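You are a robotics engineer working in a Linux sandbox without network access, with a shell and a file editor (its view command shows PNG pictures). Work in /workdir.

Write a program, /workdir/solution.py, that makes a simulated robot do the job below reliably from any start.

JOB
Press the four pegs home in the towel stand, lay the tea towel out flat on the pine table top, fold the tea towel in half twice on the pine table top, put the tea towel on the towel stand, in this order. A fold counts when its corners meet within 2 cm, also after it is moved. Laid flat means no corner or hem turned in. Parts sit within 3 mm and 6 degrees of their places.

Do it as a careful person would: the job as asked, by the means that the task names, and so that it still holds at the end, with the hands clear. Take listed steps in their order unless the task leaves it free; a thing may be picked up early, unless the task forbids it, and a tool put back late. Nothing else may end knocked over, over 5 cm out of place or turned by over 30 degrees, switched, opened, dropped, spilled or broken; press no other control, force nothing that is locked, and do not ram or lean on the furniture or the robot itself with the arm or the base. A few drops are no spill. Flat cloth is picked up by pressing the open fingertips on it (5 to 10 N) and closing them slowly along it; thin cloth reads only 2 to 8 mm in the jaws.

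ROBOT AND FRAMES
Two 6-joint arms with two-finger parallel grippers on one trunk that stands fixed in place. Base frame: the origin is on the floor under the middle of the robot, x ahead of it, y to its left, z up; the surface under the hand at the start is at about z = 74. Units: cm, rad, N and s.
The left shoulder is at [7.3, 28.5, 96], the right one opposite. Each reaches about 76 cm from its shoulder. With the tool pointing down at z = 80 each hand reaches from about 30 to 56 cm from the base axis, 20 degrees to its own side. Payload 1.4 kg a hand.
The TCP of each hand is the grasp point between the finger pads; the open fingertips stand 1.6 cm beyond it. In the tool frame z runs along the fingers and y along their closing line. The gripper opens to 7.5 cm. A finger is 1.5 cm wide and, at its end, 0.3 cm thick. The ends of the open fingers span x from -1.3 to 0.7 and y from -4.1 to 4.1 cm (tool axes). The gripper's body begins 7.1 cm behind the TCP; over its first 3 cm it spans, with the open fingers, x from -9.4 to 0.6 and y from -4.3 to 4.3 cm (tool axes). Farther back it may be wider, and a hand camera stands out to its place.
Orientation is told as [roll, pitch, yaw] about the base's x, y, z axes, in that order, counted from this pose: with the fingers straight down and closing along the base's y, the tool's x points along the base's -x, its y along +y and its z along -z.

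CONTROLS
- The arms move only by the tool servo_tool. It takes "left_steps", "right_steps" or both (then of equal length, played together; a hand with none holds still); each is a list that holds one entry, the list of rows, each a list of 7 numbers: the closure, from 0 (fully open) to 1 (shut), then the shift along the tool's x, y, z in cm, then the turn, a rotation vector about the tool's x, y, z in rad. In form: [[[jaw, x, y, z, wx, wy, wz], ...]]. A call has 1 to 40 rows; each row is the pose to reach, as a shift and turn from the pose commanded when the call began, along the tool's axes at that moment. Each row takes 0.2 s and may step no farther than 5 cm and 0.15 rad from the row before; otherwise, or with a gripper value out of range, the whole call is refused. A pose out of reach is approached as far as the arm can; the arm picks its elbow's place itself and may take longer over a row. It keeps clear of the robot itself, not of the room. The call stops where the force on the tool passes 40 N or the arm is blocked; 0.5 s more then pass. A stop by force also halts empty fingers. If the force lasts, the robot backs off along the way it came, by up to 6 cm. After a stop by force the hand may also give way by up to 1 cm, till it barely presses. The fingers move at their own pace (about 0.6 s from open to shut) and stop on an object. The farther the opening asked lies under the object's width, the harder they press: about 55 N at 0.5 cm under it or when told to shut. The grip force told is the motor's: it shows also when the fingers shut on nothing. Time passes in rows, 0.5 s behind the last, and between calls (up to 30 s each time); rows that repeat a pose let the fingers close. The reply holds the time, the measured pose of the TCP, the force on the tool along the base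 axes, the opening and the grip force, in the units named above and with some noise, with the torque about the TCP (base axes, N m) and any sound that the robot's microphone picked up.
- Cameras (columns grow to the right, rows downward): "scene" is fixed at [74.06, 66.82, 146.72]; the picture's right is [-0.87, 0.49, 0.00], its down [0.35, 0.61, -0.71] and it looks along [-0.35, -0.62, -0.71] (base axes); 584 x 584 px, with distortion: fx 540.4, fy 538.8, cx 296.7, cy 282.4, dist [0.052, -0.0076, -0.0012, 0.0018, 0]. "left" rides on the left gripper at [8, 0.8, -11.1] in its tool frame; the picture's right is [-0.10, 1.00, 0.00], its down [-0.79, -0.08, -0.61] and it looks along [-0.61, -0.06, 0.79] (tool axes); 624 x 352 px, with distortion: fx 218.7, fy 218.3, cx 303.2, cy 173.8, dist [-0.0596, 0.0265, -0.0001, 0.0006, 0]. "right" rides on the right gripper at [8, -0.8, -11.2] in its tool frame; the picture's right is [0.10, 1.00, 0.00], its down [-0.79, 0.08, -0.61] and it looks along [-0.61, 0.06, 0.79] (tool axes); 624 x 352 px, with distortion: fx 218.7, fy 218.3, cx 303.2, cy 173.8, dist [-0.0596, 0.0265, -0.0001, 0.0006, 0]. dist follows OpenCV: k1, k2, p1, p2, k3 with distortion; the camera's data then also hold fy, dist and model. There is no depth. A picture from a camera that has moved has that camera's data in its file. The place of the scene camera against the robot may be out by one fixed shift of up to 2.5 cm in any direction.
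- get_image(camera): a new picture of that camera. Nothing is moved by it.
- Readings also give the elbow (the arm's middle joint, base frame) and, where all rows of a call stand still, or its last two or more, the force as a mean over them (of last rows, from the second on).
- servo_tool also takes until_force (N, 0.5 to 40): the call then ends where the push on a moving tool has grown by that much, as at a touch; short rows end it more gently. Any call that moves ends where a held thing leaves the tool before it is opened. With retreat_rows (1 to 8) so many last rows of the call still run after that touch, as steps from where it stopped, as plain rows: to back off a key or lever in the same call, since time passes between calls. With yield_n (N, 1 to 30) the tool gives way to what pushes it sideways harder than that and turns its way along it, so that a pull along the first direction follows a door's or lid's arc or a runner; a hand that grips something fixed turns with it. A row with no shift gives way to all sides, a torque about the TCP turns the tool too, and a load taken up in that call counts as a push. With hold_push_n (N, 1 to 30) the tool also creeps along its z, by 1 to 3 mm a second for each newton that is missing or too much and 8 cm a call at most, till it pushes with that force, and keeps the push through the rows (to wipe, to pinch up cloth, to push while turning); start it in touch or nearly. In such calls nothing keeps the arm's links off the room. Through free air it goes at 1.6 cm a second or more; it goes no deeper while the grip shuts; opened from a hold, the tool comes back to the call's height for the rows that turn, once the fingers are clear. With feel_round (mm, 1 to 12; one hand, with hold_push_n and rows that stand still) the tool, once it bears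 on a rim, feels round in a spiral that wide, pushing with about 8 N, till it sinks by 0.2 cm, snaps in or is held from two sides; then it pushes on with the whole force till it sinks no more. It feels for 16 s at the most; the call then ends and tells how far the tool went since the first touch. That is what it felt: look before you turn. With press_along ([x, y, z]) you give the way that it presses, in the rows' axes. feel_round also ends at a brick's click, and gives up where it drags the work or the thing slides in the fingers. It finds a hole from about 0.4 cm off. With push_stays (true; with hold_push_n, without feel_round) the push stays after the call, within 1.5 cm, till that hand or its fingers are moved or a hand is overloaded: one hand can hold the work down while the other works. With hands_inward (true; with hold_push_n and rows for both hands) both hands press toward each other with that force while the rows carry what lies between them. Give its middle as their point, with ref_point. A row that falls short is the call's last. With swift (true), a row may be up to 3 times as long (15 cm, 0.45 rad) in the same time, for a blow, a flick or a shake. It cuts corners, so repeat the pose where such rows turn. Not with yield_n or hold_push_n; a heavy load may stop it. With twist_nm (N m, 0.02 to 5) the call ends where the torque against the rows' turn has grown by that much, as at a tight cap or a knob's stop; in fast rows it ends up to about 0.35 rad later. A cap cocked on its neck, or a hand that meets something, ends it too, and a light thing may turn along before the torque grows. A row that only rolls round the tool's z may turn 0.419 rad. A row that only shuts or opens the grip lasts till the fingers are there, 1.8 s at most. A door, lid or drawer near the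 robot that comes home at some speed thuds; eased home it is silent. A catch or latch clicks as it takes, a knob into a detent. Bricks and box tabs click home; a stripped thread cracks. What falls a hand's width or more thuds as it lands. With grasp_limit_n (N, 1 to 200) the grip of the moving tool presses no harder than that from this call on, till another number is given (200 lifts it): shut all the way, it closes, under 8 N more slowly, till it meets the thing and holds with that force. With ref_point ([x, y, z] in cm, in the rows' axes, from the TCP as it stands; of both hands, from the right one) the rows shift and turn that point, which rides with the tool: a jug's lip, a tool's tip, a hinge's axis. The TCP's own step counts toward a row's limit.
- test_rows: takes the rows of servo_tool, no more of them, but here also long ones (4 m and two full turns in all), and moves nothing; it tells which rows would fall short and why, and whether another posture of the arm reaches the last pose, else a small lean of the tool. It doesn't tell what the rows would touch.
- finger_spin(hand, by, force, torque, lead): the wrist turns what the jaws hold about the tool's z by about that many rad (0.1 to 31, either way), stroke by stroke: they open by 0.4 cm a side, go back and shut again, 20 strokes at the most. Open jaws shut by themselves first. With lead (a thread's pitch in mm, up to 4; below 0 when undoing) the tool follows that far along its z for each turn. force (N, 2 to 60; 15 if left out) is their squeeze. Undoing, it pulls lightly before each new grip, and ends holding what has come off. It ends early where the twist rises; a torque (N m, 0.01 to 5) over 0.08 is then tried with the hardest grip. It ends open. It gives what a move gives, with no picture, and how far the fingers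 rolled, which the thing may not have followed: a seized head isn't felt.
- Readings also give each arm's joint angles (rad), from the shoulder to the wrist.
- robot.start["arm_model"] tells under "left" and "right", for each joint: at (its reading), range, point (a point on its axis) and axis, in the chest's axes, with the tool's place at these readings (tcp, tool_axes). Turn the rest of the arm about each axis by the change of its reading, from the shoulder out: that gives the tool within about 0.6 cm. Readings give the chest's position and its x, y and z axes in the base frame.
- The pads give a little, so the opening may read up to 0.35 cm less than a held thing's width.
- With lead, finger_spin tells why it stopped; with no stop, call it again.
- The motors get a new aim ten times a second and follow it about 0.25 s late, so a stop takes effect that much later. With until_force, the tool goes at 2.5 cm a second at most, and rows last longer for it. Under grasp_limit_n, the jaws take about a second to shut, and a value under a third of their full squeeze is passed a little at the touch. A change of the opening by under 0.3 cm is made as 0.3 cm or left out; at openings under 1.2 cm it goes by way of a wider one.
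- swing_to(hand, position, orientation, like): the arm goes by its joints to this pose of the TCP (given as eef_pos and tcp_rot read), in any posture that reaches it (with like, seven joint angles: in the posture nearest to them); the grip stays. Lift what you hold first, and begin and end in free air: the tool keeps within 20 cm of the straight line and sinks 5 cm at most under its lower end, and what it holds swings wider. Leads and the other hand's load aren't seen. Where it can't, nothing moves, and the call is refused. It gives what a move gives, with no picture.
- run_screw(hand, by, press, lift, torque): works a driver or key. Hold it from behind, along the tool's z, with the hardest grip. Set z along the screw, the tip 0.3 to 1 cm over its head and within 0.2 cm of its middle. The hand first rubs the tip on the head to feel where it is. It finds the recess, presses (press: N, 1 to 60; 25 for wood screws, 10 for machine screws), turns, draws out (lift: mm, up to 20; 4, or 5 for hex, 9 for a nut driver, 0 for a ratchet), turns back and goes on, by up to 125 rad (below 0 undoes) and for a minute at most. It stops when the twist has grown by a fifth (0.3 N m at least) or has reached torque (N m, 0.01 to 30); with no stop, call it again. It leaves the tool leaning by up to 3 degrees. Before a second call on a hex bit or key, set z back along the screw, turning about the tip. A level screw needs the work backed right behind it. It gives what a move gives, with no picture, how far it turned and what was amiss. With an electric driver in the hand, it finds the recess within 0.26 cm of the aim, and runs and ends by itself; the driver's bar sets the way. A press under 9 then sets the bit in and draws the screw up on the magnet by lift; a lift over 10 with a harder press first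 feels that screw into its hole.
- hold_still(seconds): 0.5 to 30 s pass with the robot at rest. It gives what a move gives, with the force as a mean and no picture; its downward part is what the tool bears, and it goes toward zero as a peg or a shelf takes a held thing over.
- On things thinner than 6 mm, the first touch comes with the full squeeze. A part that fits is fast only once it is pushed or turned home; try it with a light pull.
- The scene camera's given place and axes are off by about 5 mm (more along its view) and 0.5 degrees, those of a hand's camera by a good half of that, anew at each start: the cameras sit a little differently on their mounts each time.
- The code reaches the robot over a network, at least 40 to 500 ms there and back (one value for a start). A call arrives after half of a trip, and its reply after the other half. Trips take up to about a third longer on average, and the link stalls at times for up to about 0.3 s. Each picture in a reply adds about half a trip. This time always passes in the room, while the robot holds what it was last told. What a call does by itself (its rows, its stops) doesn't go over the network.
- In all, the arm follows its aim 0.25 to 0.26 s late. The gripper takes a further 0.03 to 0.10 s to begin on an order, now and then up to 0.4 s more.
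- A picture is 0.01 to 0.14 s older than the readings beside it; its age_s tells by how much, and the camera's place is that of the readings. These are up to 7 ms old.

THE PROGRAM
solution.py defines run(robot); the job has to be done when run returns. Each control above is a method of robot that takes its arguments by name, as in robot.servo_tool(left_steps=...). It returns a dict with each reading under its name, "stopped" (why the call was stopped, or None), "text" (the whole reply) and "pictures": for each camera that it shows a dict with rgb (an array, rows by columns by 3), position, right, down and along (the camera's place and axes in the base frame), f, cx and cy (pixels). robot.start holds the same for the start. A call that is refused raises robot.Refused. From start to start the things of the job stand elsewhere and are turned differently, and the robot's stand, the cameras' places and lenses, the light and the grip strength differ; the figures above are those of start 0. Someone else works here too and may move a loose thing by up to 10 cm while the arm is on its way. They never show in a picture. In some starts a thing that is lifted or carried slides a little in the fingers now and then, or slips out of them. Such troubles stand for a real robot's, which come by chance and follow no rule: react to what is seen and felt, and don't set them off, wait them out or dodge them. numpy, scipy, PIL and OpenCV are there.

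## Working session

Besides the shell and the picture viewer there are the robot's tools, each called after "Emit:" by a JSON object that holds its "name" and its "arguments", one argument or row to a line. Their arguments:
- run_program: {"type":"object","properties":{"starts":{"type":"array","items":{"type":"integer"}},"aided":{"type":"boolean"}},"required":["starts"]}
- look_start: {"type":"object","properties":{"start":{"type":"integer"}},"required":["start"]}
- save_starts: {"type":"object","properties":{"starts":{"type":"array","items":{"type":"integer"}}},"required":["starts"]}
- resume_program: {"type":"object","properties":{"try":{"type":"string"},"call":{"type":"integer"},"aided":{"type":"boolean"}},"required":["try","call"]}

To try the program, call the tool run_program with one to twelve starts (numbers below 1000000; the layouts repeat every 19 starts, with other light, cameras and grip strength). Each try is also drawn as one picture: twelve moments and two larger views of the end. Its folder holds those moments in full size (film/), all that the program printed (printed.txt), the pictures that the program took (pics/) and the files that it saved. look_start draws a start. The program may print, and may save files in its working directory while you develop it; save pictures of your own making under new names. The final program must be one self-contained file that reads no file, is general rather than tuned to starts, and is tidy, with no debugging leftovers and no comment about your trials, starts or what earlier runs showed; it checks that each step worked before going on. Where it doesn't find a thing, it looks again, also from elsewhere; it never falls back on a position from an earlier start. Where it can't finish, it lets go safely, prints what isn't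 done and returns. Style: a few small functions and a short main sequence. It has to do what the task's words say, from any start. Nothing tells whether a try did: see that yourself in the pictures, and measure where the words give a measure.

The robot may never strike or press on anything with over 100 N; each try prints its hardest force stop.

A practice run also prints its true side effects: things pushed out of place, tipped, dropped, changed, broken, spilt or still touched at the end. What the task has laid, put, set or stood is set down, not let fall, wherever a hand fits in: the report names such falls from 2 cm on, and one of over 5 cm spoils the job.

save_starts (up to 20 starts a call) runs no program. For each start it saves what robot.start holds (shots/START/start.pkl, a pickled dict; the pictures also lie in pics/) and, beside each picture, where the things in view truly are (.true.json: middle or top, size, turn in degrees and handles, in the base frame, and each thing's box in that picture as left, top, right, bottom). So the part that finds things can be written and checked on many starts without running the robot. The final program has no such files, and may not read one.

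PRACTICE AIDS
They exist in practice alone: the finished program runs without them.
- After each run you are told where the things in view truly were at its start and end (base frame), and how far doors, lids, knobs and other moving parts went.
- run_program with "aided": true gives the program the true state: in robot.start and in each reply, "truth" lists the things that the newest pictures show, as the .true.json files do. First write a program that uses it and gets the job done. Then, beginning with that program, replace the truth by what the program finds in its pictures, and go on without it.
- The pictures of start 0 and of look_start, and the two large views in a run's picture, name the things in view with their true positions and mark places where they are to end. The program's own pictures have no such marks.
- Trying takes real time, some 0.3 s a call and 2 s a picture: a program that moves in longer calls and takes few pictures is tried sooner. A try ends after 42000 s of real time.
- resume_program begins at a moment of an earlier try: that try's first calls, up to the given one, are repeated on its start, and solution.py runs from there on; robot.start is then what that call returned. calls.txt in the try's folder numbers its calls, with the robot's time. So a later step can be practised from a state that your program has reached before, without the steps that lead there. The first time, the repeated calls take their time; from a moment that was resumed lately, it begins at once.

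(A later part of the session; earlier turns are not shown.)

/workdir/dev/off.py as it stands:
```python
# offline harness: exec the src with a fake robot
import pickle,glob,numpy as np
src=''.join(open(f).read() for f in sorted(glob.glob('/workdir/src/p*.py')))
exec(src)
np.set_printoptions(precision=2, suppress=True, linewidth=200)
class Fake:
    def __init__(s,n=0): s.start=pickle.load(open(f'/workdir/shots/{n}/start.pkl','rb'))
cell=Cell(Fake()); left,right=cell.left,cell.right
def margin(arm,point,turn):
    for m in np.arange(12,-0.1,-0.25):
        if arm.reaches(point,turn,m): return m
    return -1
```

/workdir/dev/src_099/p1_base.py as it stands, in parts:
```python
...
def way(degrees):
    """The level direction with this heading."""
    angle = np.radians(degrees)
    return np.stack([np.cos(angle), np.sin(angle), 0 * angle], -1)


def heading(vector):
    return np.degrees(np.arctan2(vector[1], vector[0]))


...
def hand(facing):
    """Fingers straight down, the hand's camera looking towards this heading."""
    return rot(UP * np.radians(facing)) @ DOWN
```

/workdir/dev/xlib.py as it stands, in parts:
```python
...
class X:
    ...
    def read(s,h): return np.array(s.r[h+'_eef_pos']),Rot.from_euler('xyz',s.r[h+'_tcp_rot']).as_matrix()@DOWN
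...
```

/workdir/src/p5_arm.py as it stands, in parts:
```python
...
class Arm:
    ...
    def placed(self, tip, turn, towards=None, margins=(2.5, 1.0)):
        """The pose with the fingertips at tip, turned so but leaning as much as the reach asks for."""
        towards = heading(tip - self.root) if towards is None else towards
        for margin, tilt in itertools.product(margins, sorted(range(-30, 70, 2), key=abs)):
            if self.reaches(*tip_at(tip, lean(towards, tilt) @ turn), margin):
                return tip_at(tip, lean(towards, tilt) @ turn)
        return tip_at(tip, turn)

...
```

```bash
cd /workdir; grep -h room runs/105_*/log.txt | cut -d' ' -f5- | cut -c1-60 | awk '{printf "%s ", $0}' | sed 's/room//g; s/74.0//g' | cut -c1-700; echo; cat > /tmp/t.py <<'E'
exec(open('/workdir/dev/off.py').read())
for sy in (-9,-7.5,-5):
  for d in (20,24,27,30,31.5):
    p=np.array([29.5,sy,74.2])+18.3*way(70)+d*way(-20); o=[]
    for arm,facing in ((left,-110),(left,None),(right,None),(right,115),(right,-65)):
        f=heading(p-arm.root) if facing is None else facing
        pt,t=arm.placed(p,hand(f)); o.append((round(np.degrees(np.arccos(-t[2,2]))),float(margin(arm,pt,t))))
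    print(sy,d,p[:2],o)
E
python3 /tmp/t.py
```

```text
 [28.96, -7.5, ] [48.0, -44.91, ]  [29.35, -7.53, ] [48.0, -45.18, ]  [29.02, -7.5, ] [48.0, -44.56, ]  [29.62, -8.08, ] [48.0, -44.96, ]  [29.77, -7.5, ] [48.0, -45.22, ]  [29.93, -7.5, ] [48.0, -45.0, ]  [29.59, -7.5, ] [48.0, -45.19, ]  [29.43, -7.5, ] [48.0, -45.23, ]  [29.07, -7.5, ] [48.0, -44.74, ]  [29.37, -7.5, ] [48.0, -45.17, ]  [29.68, -7.5, ] [48.0, -45.05, ] 

-9 20 [54.55  1.36] [(16, 3.0), (24, 3.25), (26, 2.75), (18, 2.5), (16, 3.0)]
-9 24 [58.31 -0.01] [(24, 2.5), (32, 2.75), (32, 2.75), (24, 2.75), (22, 2.75)]
-9 27 [61.13 -1.04] [(32, 2.75), (40, 3.0), (36, 2.5), (28, 2.75), (28, 3.0)]
-9 30 [63.95 -2.06] [(40, 2.75), (46, 2.5), (42, 2.75), (34, 3.0), (32, 2.5)]
-9 31.5 [65.36 -2.58] [(44, 2.5), (52, 3.0), (44, 2.5), (36, 2.75), (36, 2.75)]
-7.5 20 [54.55  2.86] [(14, 3.0), (22, 3.0), (28, 2.75), (20, 2.5), (18, 3.0)]
-7.5 24 [58.31  1.49] [(22, 2.5), (30, 2.75), (34, 2.75), (26, 2.75), (24, 3.0)]
-7.5 27 [61.13  0.46] [(30, 2.75), (38, 3.0), (38, 2.5), (30, 2.75), (28, 2.5)]
-7.5 30 [63.95 -0.56] [(38, 2.75), (44, 2.5), (44, 3.0), (36, 3.0), (34, 2.5)]
-7.5 31.5 [65.36 -1.08] [(42, 2.75), (50, 3.0), (46, 2.5), (38, 2.75), (38, 2.75)]
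-5 20 [54.55  5.36] [(10, 2.5), (18, 2.5), (32, 3.0), (24, 2.75), (20, 2.5)]
-5 24 [58.31  3.99] [(20, 3.0), (28, 3.0), (36, 2.5), (30, 3.0), (26, 2.5)]
-5 27 [61.13  2.96] [(26, 2.5), (34, 2.5), (42, 3.0), (34, 2.75), (32, 2.75)]
-5 30 [63.95  1.94] [(34, 2.75), (42, 2.75), (46, 2.5), (38, 2.5), (38, 3.0)]
-5 31.5 [65.36  1.42] [(38, 2.75), (46, 2.75), (50, 2.75), (42, 2.75), (40, 2.5)]
```

```bash
cd /workdir; wc -l src/*.py dev/*.py
```

```text
    79 src/p1_base.py
    93 src/p2_view.py
   114 src/p3_find.py
    80 src/p4_cloth.py
   192 src/p5_arm.py
    91 src/p6_cell.py
   188 src/p7_pegs.py
   424 src/p8_towel.py
    15 src/p9_main.py
    12 dev/an.py
     8 dev/an2.py
    31 dev/c1.py
    21 dev/c2.py
    24 dev/c3.py
    23 dev/c4.py
    41 dev/c5.py
    72 dev/c6.py
     1 dev/cases.py
    57 dev/clib.py
    16 dev/cv.py
    50 dev/debug.py
    13 dev/dj.py
    27 dev/dv.py
    15 dev/e1.py
     6 dev/e2.py
    18 dev/e3.py
    21 dev/e4.py
    41 dev/e5.py
    40 dev/e6.py
    21 dev/e7.py
    17 dev/e8.py
     7 dev/ed.py
    15 dev/f1.py
    16 dev/fl.py
   168 dev/flib.py
     4 dev/g1.py
    28 dev/geo.py
    61 dev/glib.py
    15 dev/h1.py
    25 dev/k1.py
    23 dev/k10.py
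    11 dev/k11.py
     8 dev/k12.py
    27 dev/k2.py
    41 dev/k3.py
     3 dev/k4.py
    19 dev/k5.py
     3 dev/k6.py
    23 dev/k7.py
    20 dev/k8.py
     3 dev/k9.py
    36 dev/kin.py
   162 dev/klib.py
    15 dev/lay.py
     7 dev/mk.py
     8 dev/near.py
    12 dev/off.py
     8 dev/pi.py
    15 dev/pi2.py
    24 dev/pk.py
     7 dev/r2.py
    14 dev/r3.py
    13 dev/rl.py
    32 dev/rlib.py
     8 dev/sc.py
    18 dev/sh.py
    19 dev/sheet.py
    82 dev/spy.py
     8 dev/stack.py
    14 dev/su.py
    19 dev/t1.py
    21 dev/t10.py
    13 dev/t11.py
    24 dev/t12.py
     8 dev/t13.py
    11 dev/t14.py
    28 dev/t15.py
    47 dev/t16.py
    13 dev/t17.py
    13 dev/t18.py
     3 dev/t19.py
    16 dev/t2.py
     9 dev/t20.py
     6 dev/t21.py
     8 dev/t22.py
    15 dev/t23.py
     5 dev/t24.py
     9 dev/t25.py
    19 dev/t26.py
     7 dev/t27.py
    15 dev/t28.py
    18 dev/t29.py
    15 dev/t3.py
    11 dev/t30.py
     8 dev/t31.py
    16 dev/t32.py
    12 dev/t4.py
    11 dev/t41.py
    16 dev/t5.py
    42 dev/t6.py
    18 dev/t7.py
    14 dev/t8.py
     9 dev/t9.py
    16 dev/top.py
    75 dev/track.py
    10 dev/tuck.py
    31 dev/var.py
    21 dev/var0.py
    78 dev/vlib.py
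    58 dev/wlib.py
    23 dev/x1.py
    15 dev/x2.py
    12 dev/x3.py
    46 dev/x4.py
    12 dev/x5.py
    85 dev/xlib.py
     9 dev/zc.py
    11 dev/zoom.py
  3874 total
```

```bash
cd /workdir; cat src/p1_base.py src/p2_view.py src/p3_find.py
```

```text
"""Pegs into the towel stand, tea towel laid flat, folded twice and put on the stand."""
import contextlib
import copy
import itertools
import re
from functools import partial, reduce

import cv2
import numpy as np
from scipy.optimize import least_squares
from scipy.spatial.transform import Rotation

TABLE = 74.0
BOARD = TABLE + 1.7
BOARD_HALF, HOLE_HALF, HOLE_RADIUS = 14.0, 12.25, 0.92
PEG_LENGTH, PEG_RADIUS = 6.0, 0.9
TOWEL_LENGTH, TOWEL_WIDTH = 40.0, 34.0
TRAY = np.array([[4.5, 11, 0], [-4.5, 11, 0], [-4.5, -11, 0], [4.5, -11, 0]])
UP = np.array([0.0, 0.0, 1.0])
DOWN = np.diag([-1.0, 1.0, -1.0])
RANDOM = np.random.default_rng(0)


class Trouble(Exception):
    """A step could not be done."""


# ---------------------------------------------------------------- geometry

def rot(vector):
    return Rotation.from_rotvec(np.array(vector, float)).as_matrix()


def rotvec(matrix):
    return Rotation.from_matrix(matrix).as_rotvec()


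def norm(vector):
    return np.linalg.norm(vector, axis=-1)


def unit(vector):
    return vector / (norm(vector)[..., None] + 1e-9)


def at(point, z):
    return np.array([point[0], point[1], z], float)


def way(degrees):
    """The level direction with this heading."""
    angle = np.radians(degrees)
    return np.stack([np.cos(angle), np.sin(angle), 0 * angle], -1)


def heading(vector):
    return np.degrees(np.arctan2(vector[1], vector[0]))


def motion(pivot, vector):
    """The turn by a rotation vector about pivot, as a 4 x 4 matrix."""
    matrix = np.eye(4)
    matrix[:3, :3] = rot(vector)
    matrix[:3, 3] = pivot - matrix[:3, :3] @ pivot
    return matrix


def moved(matrix, point, axes):
    return matrix[:3, :3] @ point + matrix[:3, 3], matrix[:3, :3] @ axes


def lean(towards, degrees):
    """The turn that swings downward fingers towards a heading."""
    return rot(way(towards - 90.0) * np.radians(degrees))


def hand(facing):
    """Fingers straight down, the hand's camera looking towards this heading."""
    return rot(UP * np.radians(facing)) @ DOWN


# ---------------------------------------------------------------- pictures

class View:
    """A picture with the place of its camera."""

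    def __init__(self, picture):
        self.rgb = picture["rgb"].astype(np.float32)
        self.eye = np.array(picture["position"], float)
        self.axes = np.array([picture[k] for k in ("right", "down", "along")], float)
        self.focal, self.middle = np.array([picture["f"], picture["fy"]]), np.array([picture["cx"], picture["cy"]])
        self.dist = picture["dist"]
        self.hidden = np.zeros(self.rgb.shape[:2], np.uint8)

    def corrected(self, error, shift=0.0):
        view, (eye, axes) = copy.copy(self), moved(error, self.eye, self.axes.T)
        view.eye, view.axes = eye + shift, axes.T
        return view

    def project(self, points):
        local = (np.asarray(points) - self.eye) @ self.axes.T
        depth = np.maximum(local[..., 2], 1e-3)
        x, y = np.clip(local[..., 0] / depth, -3, 3), np.clip(local[..., 1] / depth, -3, 3)
        k1, k2, p1, p2, k3 = self.dist
        r2 = np.minimum(x * x + y * y, 3.5)
        gain = 1 + r2 * (k1 + r2 * (k2 + r2 * k3))
        u = x * gain + 2 * p1 * x * y + p2 * (r2 + 2 * x * x)
        v = y * gain + 2 * p2 * x * y + p1 * (r2 + 2 * y * y)
        return np.stack([u, v], -1) * self.focal + self.middle

    def slide(self, points, z):
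        """The points moved along their lines of sight to the height z."""
        rays = np.asarray(points) - self.eye
        return self.eye + rays * (z - self.eye[2]) / rays[..., 2:]

    def hide(self, points, margin=7):
        """Marks the convex hull of the points as not to be looked at."""
        hull = cv2.convexHull(np.round(self.project(points)).astype(np.int32))
        cv2.fillConvexPoly(self.hidden, hull, 1)
        cv2.polylines(self.hidden, [hull], True, 1, margin)

    def tones(self, blur):
        """The blurred colours over the brightness around them; not a number where hidden."""
        around = cv2.blur(cv2.blur(self.rgb.mean(2), (31, 31)), (31, 31)) + 20
        tones = cv2.GaussianBlur(self.rgb, (0, 0), blur) / around[..., None]
        tones[self.hidden > 0] = np.nan
        return tones


def sample(image, pixels):
    pixels = pixels.astype(np.float32)
    return cv2.remap(image, pixels[..., 0], pixels[..., 1], cv2.INTER_LINEAR, borderValue=(np.nan,) * 4)


def edge_merit(view, outlines, merit, blur):
    """How well each point of each convex outline lies on an edge; merit judges the tones inside and outside."""
    pixels, tones = view.project(outlines), view.tones(blur)
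    outward = unit(np.gradient(pixels, axis=1)[..., ::-1] * [1, -1])
    sense = np.sign(((pixels - pixels.mean(1, keepdims=True)) * outward).sum((1, 2)))
    outward *= 1.4 * blur * sense[:, None, None]
    return np.nan_to_num(merit(sample(tones, pixels - outward), sample(tones, pixels + outward)))


def fit(view, outline, merit, guess, spread, blur=2.0, count=3000):
    """Searches guess +- spread for the values whose outline lies best on edges. Gives them and their merit."""
    guess, spread = np.array(guess, float), np.array(spread, float)
    tries = guess + spread * RANDOM.uniform(-1, 1, (count, len(guess)))
    for width in np.geomspace(blur, 0.8, 9):
        merits = edge_merit(view, outline(tries), merit, width).mean(1)
        best = tries[np.argsort(-merits)[:24]]
        pick = RANDOM.integers(0, len(best), (3, 600))
        tries = best[pick[0] // 2] + 0.6 * (best[pick[1]] - best[pick[2]])
        tries += 0.008 * width * spread * RANDOM.normal(size=tries.shape)
        tries = np.clip(np.r_[best, tries], guess - spread, guess + spread)
    note(view, outline(best[:1])[0], merits.max(), best[0])
    return best[0], merits.max()


def black_inside(inside, outside):
    return np.tanh(np.maximum(0.8 - inside.sum(-1) / (outside.sum(-1) + 1e-3), 0) / 0.3)


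def browner_inside(inside, outside):
    return np.tanh((outside - inside) @ [-0.1, 0.6, 0.5] / 0.2)


def any_edge(inside, outside):
    return np.tanh(norm(outside - inside) / 0.4)


def note(*a):
    pass


# ---------------------------------------------------------------- finding the stand and the pegs

def square(stand, half, z):
    """The corners of a square about the middle of a stand, which is given as x, y and heading."""
    return at(stand, z) + half * np.sqrt(2) * way(stand[2] + 45 + 90 * np.arange(4.0))


def on_board(values, points):
    """Points given about the middle of a board's top, for each row of values: x, y, z, heading and two tilts."""
    axes = Rotation.from_euler("zxy", values[:, 3:], degrees=True).as_matrix()
    return values[:, None, :3] + points @ axes.swapaxes(1, 2)


def fit_board(view, tilt):
    """The place of the stand's board as a view shows it, seemingly tilted by up to tilt; or None."""
    out = way(np.repeat(90 * np.arange(4.0), 14))
    rim = BOARD_HALF * out + np.tile(np.linspace(-1, 1, 14), 4)[:, None] * (BOARD_HALF - 0.7) * np.cross(UP, out)

    def outline(v):
        top = on_board(v, rim)
        facing = ((view.eye - top) * (on_board(v, rim + out) - top)).sum(-1) > 0
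        return top - (BOARD - TABLE) * facing[..., None] * UP

    found, _ = fit(view, outline, browner_inside, [54, 32, BOARD, 0, 0, 0], [17, 24, 0, 47, 0, 0], blur=6, count=9000)
    for blur in (4, 2):
        found, merit = fit(view, outline, browner_inside, found, [2.5, 2.5, 3, 5, tilt, tilt], blur)
    return found if merit > 0.4 else None


def find_stand(view):
    """The stand's x, y and heading, or None."""
    found = fit_board(view, 0)
    return None if found is None else np.r_[view.slide(found[:3], BOARD)[:2], found[3]]


def find_hole(view, guess, spread, least=0.45):
    """The middle of a hole near guess and at its height, or None."""
    rim = guess + HOLE_RADIUS * way(np.arange(0, 360, 10.0))
    shift, merit = fit(view, lambda v: rim + v[:, None], black_inside, [0, 0, 0], [spread, spread, 0], blur=1.5)
    return guess + shift if merit > least else None


def peg_outline(eye, middles, axes):
    """Outlines of pegs with these middles and directions."""
    axes = np.broadcast_to(unit(axes), middles.shape)
    side = PEG_RADIUS * unit(np.cross(axes, eye - middles))
    near, half = np.cross(side, axes), PEG_LENGTH / 2 - 0.05
    level = ((eye - middles) * axes).sum(1)[:, None]
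    angles = np.linspace(0.25, np.pi - 0.25, 9)[:, None, None]
    run = np.linspace(0.4 - half, half - 0.4, 11)[:, None, None]
    parts = []
    for end in (1, -1):
        bulge = end * np.sign(level + end * half) * near
        parts += [end * (side * np.cos(angles) - half * axes) + bulge * np.sin(angles), end * (run * axes - side)]
    return middles[:, None] + np.concatenate(parts).swapaxes(0, 1)


def peg_edge(inside, outside):
    """An edge with bare wood inside it."""
    red, green, blue = np.moveaxis(inside / (inside.sum(-1, keepdims=True) + 0.1), -1, 0)
    return any_edge(inside, outside) * np.clip((red - blue) / 0.06, 0, 1) * np.clip((0.2 - red + green) / 0.05, 0, 1)


def find_standing_peg(view, foot, spread, count=3000, least=0.3):
    """The foot of an upright peg within spread of foot and at its height, or None."""
    def outline(v):
        return peg_outline(view.eye, v, UP)

    rise = PEG_LENGTH / 2 * UP
    middle, _ = fit(view, outline, peg_edge, foot + rise, at(spread * np.ones(2), 0), count=count)
    middle, merit = fit(view, outline, peg_edge, middle, [0.6, 0.6, 0.6], blur=1.2, count=1000)
    return at(middle, foot[2]) if merit > least else None


def find_foot(view, foot):
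    """Where the foot of the upright peg in the fingers shows, near the given place; that place if it doesn't."""
    rim = np.roll(peg_outline(view.eye, (foot + PEG_LENGTH / 2 * UP)[None], UP)[0], 2, axis=0)[:13]
    shift, merit = fit(view, lambda v: rim + v[:, None], any_edge, [0, 0, 0], [0.7, 0.7, 0], blur=1.5, count=1000)
    return foot + shift if merit > 0.2 else foot


def find_miss(view, foot, hole):
    """The way from a peg's foot on the board to the hole under it, by the black crescent beside the foot."""
    away = unit(at(foot - view.eye, 0))
    axes, patch = np.array([away, np.cross(UP, away)]), np.float32([[3, 3], [3, -3], [-3, -3], [-3, 3]])
    corners = view.project(foot + patch @ axes).astype(np.float32)
    grid = np.stack(np.meshgrid(*map(np.arange, corners.min(0).round(), corners.max(0))), -1).astype(np.float32)
    u, v = np.moveaxis(cv2.perspectiveTransform(grid, cv2.getPerspectiveTransform(corners, patch)), -1, 0).astype(float)
    guess, distance = axes @ (hole - foot), away @ (foot - view.eye)
    used = ((np.hypot(u - guess[0], v - guess[1]) < 1.45) | (np.hypot(u, v) < 1.3)) & (u < 0.7)
    grey = sample(view.rgb.mean(2), grid)[used]
    grey, shade = grey / np.median(grey), np.exp(-(v / 0.7) ** 2)

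    def drawn(edge, blur):
        return cv2.GaussianBlur(np.clip(0.5 - edge / (np.hypot(*np.gradient(edge)) + 1e-6), 0, 1), (0, 0), blur)

    def misfit(x):
        du, dv = u - x[0], v - x[1]
        peg_rim = np.hypot(np.minimum(du, 0), dv) - PEG_RADIUS * (1 + np.maximum(du, 0) / distance)
        peg = drawn(peg_rim, x[4])
        board = 1 - drawn(np.minimum(peg_rim, np.hypot(du - x[2], dv - x[3]) - HOLE_RADIUS), x[4])
        tones = [peg * k for k in (1, v, v * v, shade)] + [board * k for k in (1, u, v, v * v, shade, u * shade)]
        tones, rest = np.stack(tones, -1)[used], grey - 0.13 * (1 - board - peg)[used]
        return np.r_[tones @ np.linalg.lstsq(tones, rest, rcond=None)[0] - rest, 2 * x[:2], 2 * (x[4] - 0.8)]

    bounds = [-1, -1, -3, -3, 0.4], [1, 1, 3, 3, 1.5]
    best = min((least_squares(misfit, [0, 0, *np.clip(start, -2, 2), 0.8], bounds=bounds, loss="soft_l1", f_scale=0.1,
                              x_scale=0.1, max_nfev=25) for start in (guess, [-0.3, 0.3], [-0.3, -0.3])),
               key=lambda result: result.cost)
    chamfer = 0.17 * min(distance / (view.eye - foot)[2], 1.6)
    log('   fit', best.x, best.cost)
    return (best.x[2:4] + [chamfer, 0]) @ axes
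```

```bash
cd /workdir; cat src/p4_cloth.py src/p5_arm.py src/p6_cell.py
```

```text
# ---------------------------------------------------------------- finding the towel and room to fold it

def redness(view, points):
    """How much redder than the rest of the view it is at these points; not a number where they aren't seen."""
    red, green, blue = np.moveaxis(cv2.GaussianBlur(view.rgb, (0, 0), 0.6) + 12, -1, 0)
    image = np.where(view.hidden, np.nan, np.log(red * blue / green ** 2))
    return sample(image - np.nanpercentile(image, 30), view.project(points))


def towel_rim(views, middle, half, pitch):
    """The outline of the largest red patch within half of middle and at its height, and which points of it are sure.

    Later views fill in what the first one doesn't show."""
    steps = np.arange(-half, half, pitch)
    grid = middle + np.stack([*np.meshgrid(steps, steps), np.zeros((len(steps), len(steps)))], -1)
    red = reduce(lambda old, new: np.where(np.isnan(old), new, old), [redness(view, grid) for view in views])
    stripes = cv2.getStructuringElement(cv2.MORPH_ELLIPSE, (int(3.8 / pitch) | 1,) * 2)
    limit = max(0.5 * np.median(np.append(red[red > 0.3], 0.3)), 0.24)
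    mask = cv2.morphologyEx(cv2.medianBlur(np.uint8(red > limit), 3), cv2.MORPH_CLOSE, stripes)
    patches = cv2.findContours(mask, cv2.RETR_EXTERNAL, cv2.CHAIN_APPROX_NONE)[0]
    columns, rows = max(patches, key=cv2.contourArea, default=np.zeros((0, 1, 2), int))[:, 0].T
    unseen = cv2.dilate(np.uint8(np.isnan(red)), np.ones((7, 7)), borderValue=1)
    return grid[rows, columns], unseen[rows, columns] == 0


def matched(view, first, z):
    """The view pitched a little, so that the towel shows in it where it does in the first one."""
    grid = np.array([[(x, y, z) for x in range(30, 110)] for y in range(-45, 45)], float)
    red = np.minimum(redness(first, grid), 0.5)
    views = [view.corrected(motion(view.eye, angle * view.axes[0])) for angle in np.linspace(-0.06, 0.06, 17)]
    misfits = [np.nan_to_num(abs(np.minimum(redness(view, grid), 0.5) - red), nan=0.05).mean() for view in views]
    return views[np.argmin(misfits)]


def find_towel(views, z):
    """The towel's corners, anticlockwise from the near left one, and the area it covers; or None."""
    rim, sure = towel_rim(views, np.array([62, 0, z]), 58, 0.2)
    if len(rim) < 200 or not sure.all():
        return None
    corners = rim[(rim @ way(135 + 90 * np.arange(4)).T).argmax(0)]
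    for k in 3 * [0, 1, 2, 3]:
        corners[k] = rim[(rim @ np.cross(corners[k - 3] - corners[k - 1], UP)).argmax()]
    nearest = np.argmin((corners + np.roll(corners, -1, 0))[:, 0])
    return np.roll(corners, -nearest, 0), cv2.contourArea(np.float32(rim[:, :2]))


def find_corner(view, guess, inward, spread=4.0):
    """The tip of a corner within spread of guess and at its height, with the cloth lying towards inward; or None."""
    rim, sure = towel_rim([view], guess, spread + 8, 0.08)
    depths = np.where(norm(rim - guess) < spread + 0.5, rim @ way(inward), np.inf)
    if not np.isfinite(depths).any():
        return None
    close = norm(rim - rim[depths.argmin()]) < 1
    tip = rim[close & (depths < depths.min() + 0.2)].mean(0)
    return tip if sure[close].all() and norm(tip - guess) < spread else None


def corner_heading(view, tip, guess):
    """The heading from a corner's tip into the cloth, midway between its hems."""
    spokes = towel_rim([view], tip, 10, 0.08)[0] - tip
    angles = (heading(spokes[abs(norm(spokes) - 3.2) < 0.6].T) - guess + 180) % 360 - 180
    return guess + (np.percentile(angles, [20, 80]).mean() if len(angles) else 0)


def find_tray(view):
    """The corners of the empty tray, or None."""
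    rim = np.concatenate([np.linspace(a, b, 14)[1:-1] for a, b in zip(TRAY, np.roll(TRAY, -1, 0))])
    found, merit = fit(view, lambda v: on_board(v, rim), black_inside, [40, -27, TABLE + 1, 0, 0, 0],
                       [10, 15, 0, 25, 0, 0], blur=5, count=9000)
    return on_board(found[None], TRAY)[0] if merit > 0.2 else None


def find_edge(view, guess, inward, spread):
    """The point across from guess on the table's edge, with the table lying towards inward; or None."""
    line = at(guess, TABLE) + np.r_[np.arange(-12, 13)[:, None] * way(inward + 90), [60 * way(inward)]]
    found, merit = fit(view, lambda v: line + v[:, None] * way(inward),
                       lambda inside, outside: black_inside(outside, inside), [0], [spread], count=200)
    return at(guess, TABLE) + (found[0] + 0.2) * way(inward) if merit > 0.25 else None


# ---------------------------------------------------------------- the arms

FINGER, OPENING = 1.6, 7.5
STIFFNESS = 1900.0, 7800.0, 7800.0


class Arm:
    """One arm. A pose is a pair of the TCP's place and the tool's axes, corrected for the wrist's measured twist."""

    def __init__(self, robot, side):
        self.robot, self.side, self.state = robot, side, robot.start
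        self.root = at(robot.start["arm_model"][side]["point"][0], robot.start["chest position"][2])
        self.twist, self.jaw = np.zeros(3), float(self.width() < 7)
        self.command, self.adrift, self.sounds = self.reading(), False, ""

    def width(self):
        return self.state[self.side + "_gripper_width"]

    def reading(self):
        turn = Rotation.from_euler("xyz", self.state[self.side + "_tcp_rot"]).as_matrix() @ DOWN
        return np.array(self.state[self.side + "_eef_pos"], float), turn

    def joints(self, point, turn):
        """For a pose: the places of shoulder, wrist and hub, and the axes of the two joints between the last two."""
        hub = point - 16.55 * turn[:, 2] - 4.4 * turn[:, 0]
        out = unit(at(hub - self.root, 0))
        across = np.cross(UP, out)
        down = unit(turn[:, 2] - across * (turn[:, 2] @ across))
        return self.root + 2 * out, hub - 7.4 * down, hub, across, np.cross(across, down)

    def reaches(self, point, turn, margin=1.5):
        point, turn = self.as_read(point, turn)
        shoulder, wrist, hub, across, back = self.joints(point, turn)
        span, out = min(norm(wrist - shoulder), 51.5), np.cross(across, UP)
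        forearm = np.arctan2((wrist - shoulder)[2], (wrist - shoulder) @ out) - np.arccos((span - 62 / span) / 50.4)
        pitch = np.arctan2((hub - wrist) @ out, (wrist - hub)[2])
        return span < 51.45 - margin and forearm - pitch < 0.17 and back @ turn[:, 0] > np.cos(2.0)

    def error(self, point, turn, twist):
        """What takes a pose as read to the true one if the wrist's joints are off by twist.

        The readings are right in place, though not in angle, for fingers that point straight down ahead."""
        def bend(point, turn):
            _, wrist, hub, across, back = self.joints(point, turn)
            return motion(wrist, twist[1] * across) @ motion(hub, twist[0] * back + twist[2] * turn[:, 2])

        ahead, error = self.root + [35, 0, -15], bend(point, turn)
        error[:3, 3] += ahead - moved(bend(ahead, DOWN), ahead, DOWN)[0]
        return error

    def as_true(self, point, turn):
        return moved(self.error(point, turn, self.twist), point, turn)

    def as_read(self, point, turn):
        pose = point, turn
        for _ in range(2):
            pose = moved(np.linalg.inv(self.error(*pose, self.twist)), point, turn)
        return pose

    def pose(self):
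        return self.as_true(*self.reading())

    def tip(self):
        point, turn = self.pose()
        return point + FINGER * turn[:, 2]

    def goal(self):
        return self.as_true(*self.command)

    def outward(self, point, tilt):
        """The pose at point whose fingers lean away from the shoulder by tilt."""
        facing = heading(np.asarray(point) - self.root)
        return np.array(point, float), lean(facing, tilt) @ hand(facing)

    def least_tilt(self, point, least=5):
        return next((tilt for tilt in range(least, 60, 2)
                     if self.reaches(*self.outward(point, tilt), np.interp(tilt, [30, 40], [2.6, 1.5]))), 60)

    def placed(self, tip, turn, towards=None, margins=(2.5, 1.0)):
        """The pose with the fingertips at tip, turned so but leaning as much as the reach asks for."""
        towards = heading(tip - self.root) if towards is None else towards
        for margin, tilt in itertools.product(margins, sorted(range(-30, 70, 2), key=abs)):
            if self.reaches(*tip_at(tip, lean(towards, tilt) @ turn), margin):
                return tip_at(tip, lean(towards, tilt) @ turn)
        return tip_at(tip, turn)

    def can_take(self, *poses):
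        """Whether the arm gets through these poses without meeting the robot."""
        rows = copy.copy(self).rows(poses, [])
        return "would fall short" not in self.robot.test_rows(**{self.side + "_steps": rows})["text"]

    def pressing(self, point, turn, force):
        """The pose to command so that the soft joints press straight down with force at this pose."""
        shoulder, wrist = self.joints(point, turn)[:2]
        pose = point, turn
        for pivot, stiffness in zip((wrist, self.state[self.side + "_elbow"], shoulder), STIFFNESS):
            pose = moved(motion(pivot, np.cross(point - pivot, -force * UP) / stiffness), *pose)
        return pose

    def rows(self, poses, jaws):
        (origin, axes), rows = self.command, []
        for k, pose in enumerate(poses):
            point, turn = self.command = self.as_read(*pose)
            self.jaw = jaws[k] if k < len(jaws) else self.jaw
            rows.append([self.jaw, *(axes.T @ (point - origin)), *rotvec(axes.T @ turn)])
        return [rows]

    def move(self, *poses, **options):
        move({self: poses}, **options)

    def grip(self, jaw):
        self.move(self.goal(), jaw=jaw)

    def shift(self, vector, **options):
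        point, turn = self.goal()
        self.move((point + vector, turn), **options)

    def anchor(self):
        """In free air: makes the commanded pose known again after a call that was cut short."""
        if self.adrift:
            point, turn = self.command
            with contextlib.suppress(self.robot.Refused):
                self.state = self.robot.swing_to(
                    hand=self.side, position=list(point), like=self.state[self.side + "_joint angles"],
                    orientation=list(Rotation.from_matrix(turn @ DOWN).as_euler("xyz")))
                self.adrift = False

    def look(self):
        self.state = self.robot.hold_still(seconds=0.5)
        view = View(self.robot.get_image(camera=self.side)["pictures"][self.side])
        point, turn = self.reading()
        parts = [itertools.product((-9, -0.2), (-5.3, 5.3), (-7, -10))]
        for side in (-1, 1):
            inner = side * self.width() / 2
            parts.append([*itertools.product((-1.3, 0.8), (inner, inner + side * 0.4), [1.8]),
                          *itertools.product((-4, 0.8), (inner, inner + side * 2.6), [-6]),
                          *itertools.product((-9, 0.5), (inner - side * 2, inner + side * 2.6), [-7.5])])
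        for part in parts:
            view.hide(point + np.array(list(part)) @ turn.T)
        self.view = view.corrected(self.error(point, turn, self.twist))
        return self.view


def play(paths, jaws=None, **options):
    """Runs one row for each pose of each arm's path, with the jaws listed for it. Gives the rows left, and why."""
    count = max(map(len, paths.values()))
    for first in range(0, count, 40):
        steps = {arm.side + "_steps": arm.rows(path[first:first + 40], (jaws or {}).get(arm, [])[first:])
                 for arm, path in paths.items()}
        reply = next(iter(paths)).robot.servo_tool(**steps, **options)
        for arm in paths:
            arm.state = reply
            arm.sounds += reply.get("heard") or ""
        why = reply["stopped"] or next((f"{key}: {reply[key]}" for key in reply if "out of reach" in key), None)
        if why:
            for arm in paths:
                arm.command, arm.adrift = arm.reading(), True
            row = re.search(r"row (\d+)", why)
            return max(count - first - int(row[1] if row else 1), 1), why
    return 0, None


def tip_at(tip, turn):
    return tip - FINGER * turn[:, 2], turn


def between(first, last, share):
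    return first[0] + share * (last[0] - first[0]), first[1] @ rot(share * rotvec(first[1].T @ last[1]))


def move(stations, jaw=None, step=4.0, rest=1, patience=3):
    """Takes the arms together through their lists of poses, in straight lines; goes on after a harmless stop."""
    paths = {arm: [arm.goal()] for arm in stations}
    for poses in zip(*stations.values()):
        legs = [(path[-1], pose) for path, pose in zip(paths.values(), poses)]
        count = 1 + int(max(max(norm(b[0] - a[0]) / step, norm(rotvec(a[1].T @ b[1])) / 0.13) for a, b in legs))
        for path, leg in zip(paths.values(), legs):
            path += [between(*leg, (i + 1) / count) for i in range(count)]
    left, why = play({arm: path[1:] + path[-1:] * rest for arm, path in paths.items()},
                     None if jaw is None else {arm: [jaw] for arm in paths})
    if why and max(norm(arm.goal()[0] - path[-1][0]) for arm, path in paths.items()) + 2 * ("reach" not in why) > 1:
        patience -= 1 if "reach" in why or "left the tool" in why else 2
        if patience < 0:
            raise Trouble(why)
        move({arm: path[-max(left - rest, 1):] for arm, path in paths.items()}, None, step + 0.1, rest, patience)


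def together(*stations, **options):
    """Moves the arms through stations that each give a pose for every arm."""
    move({arm: [station[arm] for station in stations] for arm in stations[0]}, **options)


# ---------------------------------------------------------------- the workplace

class Cell:
    """Both arms, the scene camera and what is known of the stand."""

    def __init__(self, robot):
        self.robot, self.left, self.right = robot, Arm(robot, "left"), Arm(robot, "right")
        self.scene_error, self.stand = (np.eye(4), np.zeros(3)), None

    def scene(self):
        return View(self.robot.get_image(camera="scene")["pictures"]["scene"]).corrected(*self.scene_error)

    def park(self, *arms, jaw=None):
        move({arm: [arm.outward(at([29, 0.85 * arm.root[1]], 99), 10)] for arm in arms}, jaw)
        for arm in arms:
            arm.anchor()

    def make_way(self, arm):
        """Takes an arm out to its side, so that the other one can work in the middle."""
        arm.move(arm.outward(at([32, 1.3 * arm.root[1]], 96), 5))
        arm.anchor()

    def stand_views(self):
        yield self.scene()
        for place, tilt in (([30, 26, 104], 20), ([36, 42, 106], 25), ([38, 14, 102], 20)):
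            self.left.move(self.left.outward(place, tilt))
            yield self.left.look()

    def locate_stand(self):
        for view in self.stand_views():
            self.stand = find_stand(view)
            if self.stand is not None:
                return self.stand
        raise Trouble("the stand is not to be seen")


def sight_holes(view, tilt):
    board = fit_board(view, tilt)
    guesses = [] if board is None else on_board(board[None], square([0, 0, 0], HOLE_HALF, 0))[0]
    holes = [find_hole(view, guess, 1.6, least=0.25) for guess in guesses]
    return np.array([hole for hole in holes if hole is not None]).reshape(-1, 3)


def solve_mounts(stand, sightings):
    """Fits the stand, a twist for each of the three cameras and a shift for each picture to the holes seen."""
    def misses(values):
        holes = square(values[:3], HOLE_HALF, BOARD)
        twists, shifts = values[3:12].reshape(3, 3), values[12:].reshape(-1, 3)
        errors = [twists / [[0.008], [0.07], [0.07]]]
        for (camera, error, view, seen), shift in zip(sightings, shifts):
            nearest = holes[norm(seen[:, None] - square(stand, HOLE_HALF, BOARD)).argmin(1)]
            errors += [(view.corrected(error(twists[camera]), shift).project(nearest) - view.project(seen)) / 0.5,
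                       shift / (0.3 if camera else 1.5)]
        return np.concatenate([np.ravel(error) for error in errors])

    result = least_squares(misses, np.r_[stand, np.zeros(9 + 3 * len(sightings))], loss="soft_l1", x_scale="jac")
    log('shifts', result.x[15:])
    return result.x[:3], result.x[3:12].reshape(3, 3), result.x[12:15], result.cost


def calibrate(cell):
    """Measures from the stand's holes how the scene camera and the wrists truly sit."""
    left, right = cell.left, cell.right
    for veer in (0, -14, 14):
        cell.park(left, right, jaw=1.0)
        stand, sightings = cell.locate_stand(), []
        for arm, place, tilt in ((right, [35, stand[1] - 32, 100], 32), (right, [42, stand[1] - 29, 94], 42),
                                 (left, [30, stand[1] - 9, 101], 17), (left, [35, stand[1] + 10, 97], 20)):
            if arm is left:
                cell.park(right)
            facing = heading(at(stand, 0) - place) + veer
            arm.move((np.array(place), lean(facing, tilt) @ hand(facing)))
            view = arm.look()
            sightings.append((1 + (arm is right), partial(arm.error, *arm.reading()), view, sight_holes(view, 8)))
        cell.park(left)
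        view = cell.scene()
        sightings.insert(0, (0, partial(motion, view.eye), view, sight_holes(view, 0)))
        stand, twists, shift, cost = solve_mounts(stand, sightings)
        counts = [len(sighting[3]) for sighting in sightings]
        log("calibration", stand, np.degrees(twists), shift, cost, counts, truth('towel stand')[:1] and truth('towel stand')[0]['centre'])
        if cost < 45 and min(sum(counts[1:3]), sum(counts[3:])) >= 5:
            cell.stand, cell.scene_error = stand, (motion(view.eye, twists[0]), shift)
            left.twist, right.twist = twists[1:]
            return
    raise Trouble("the cameras could not be matched to the stand")


def log(*a):
    pass
```

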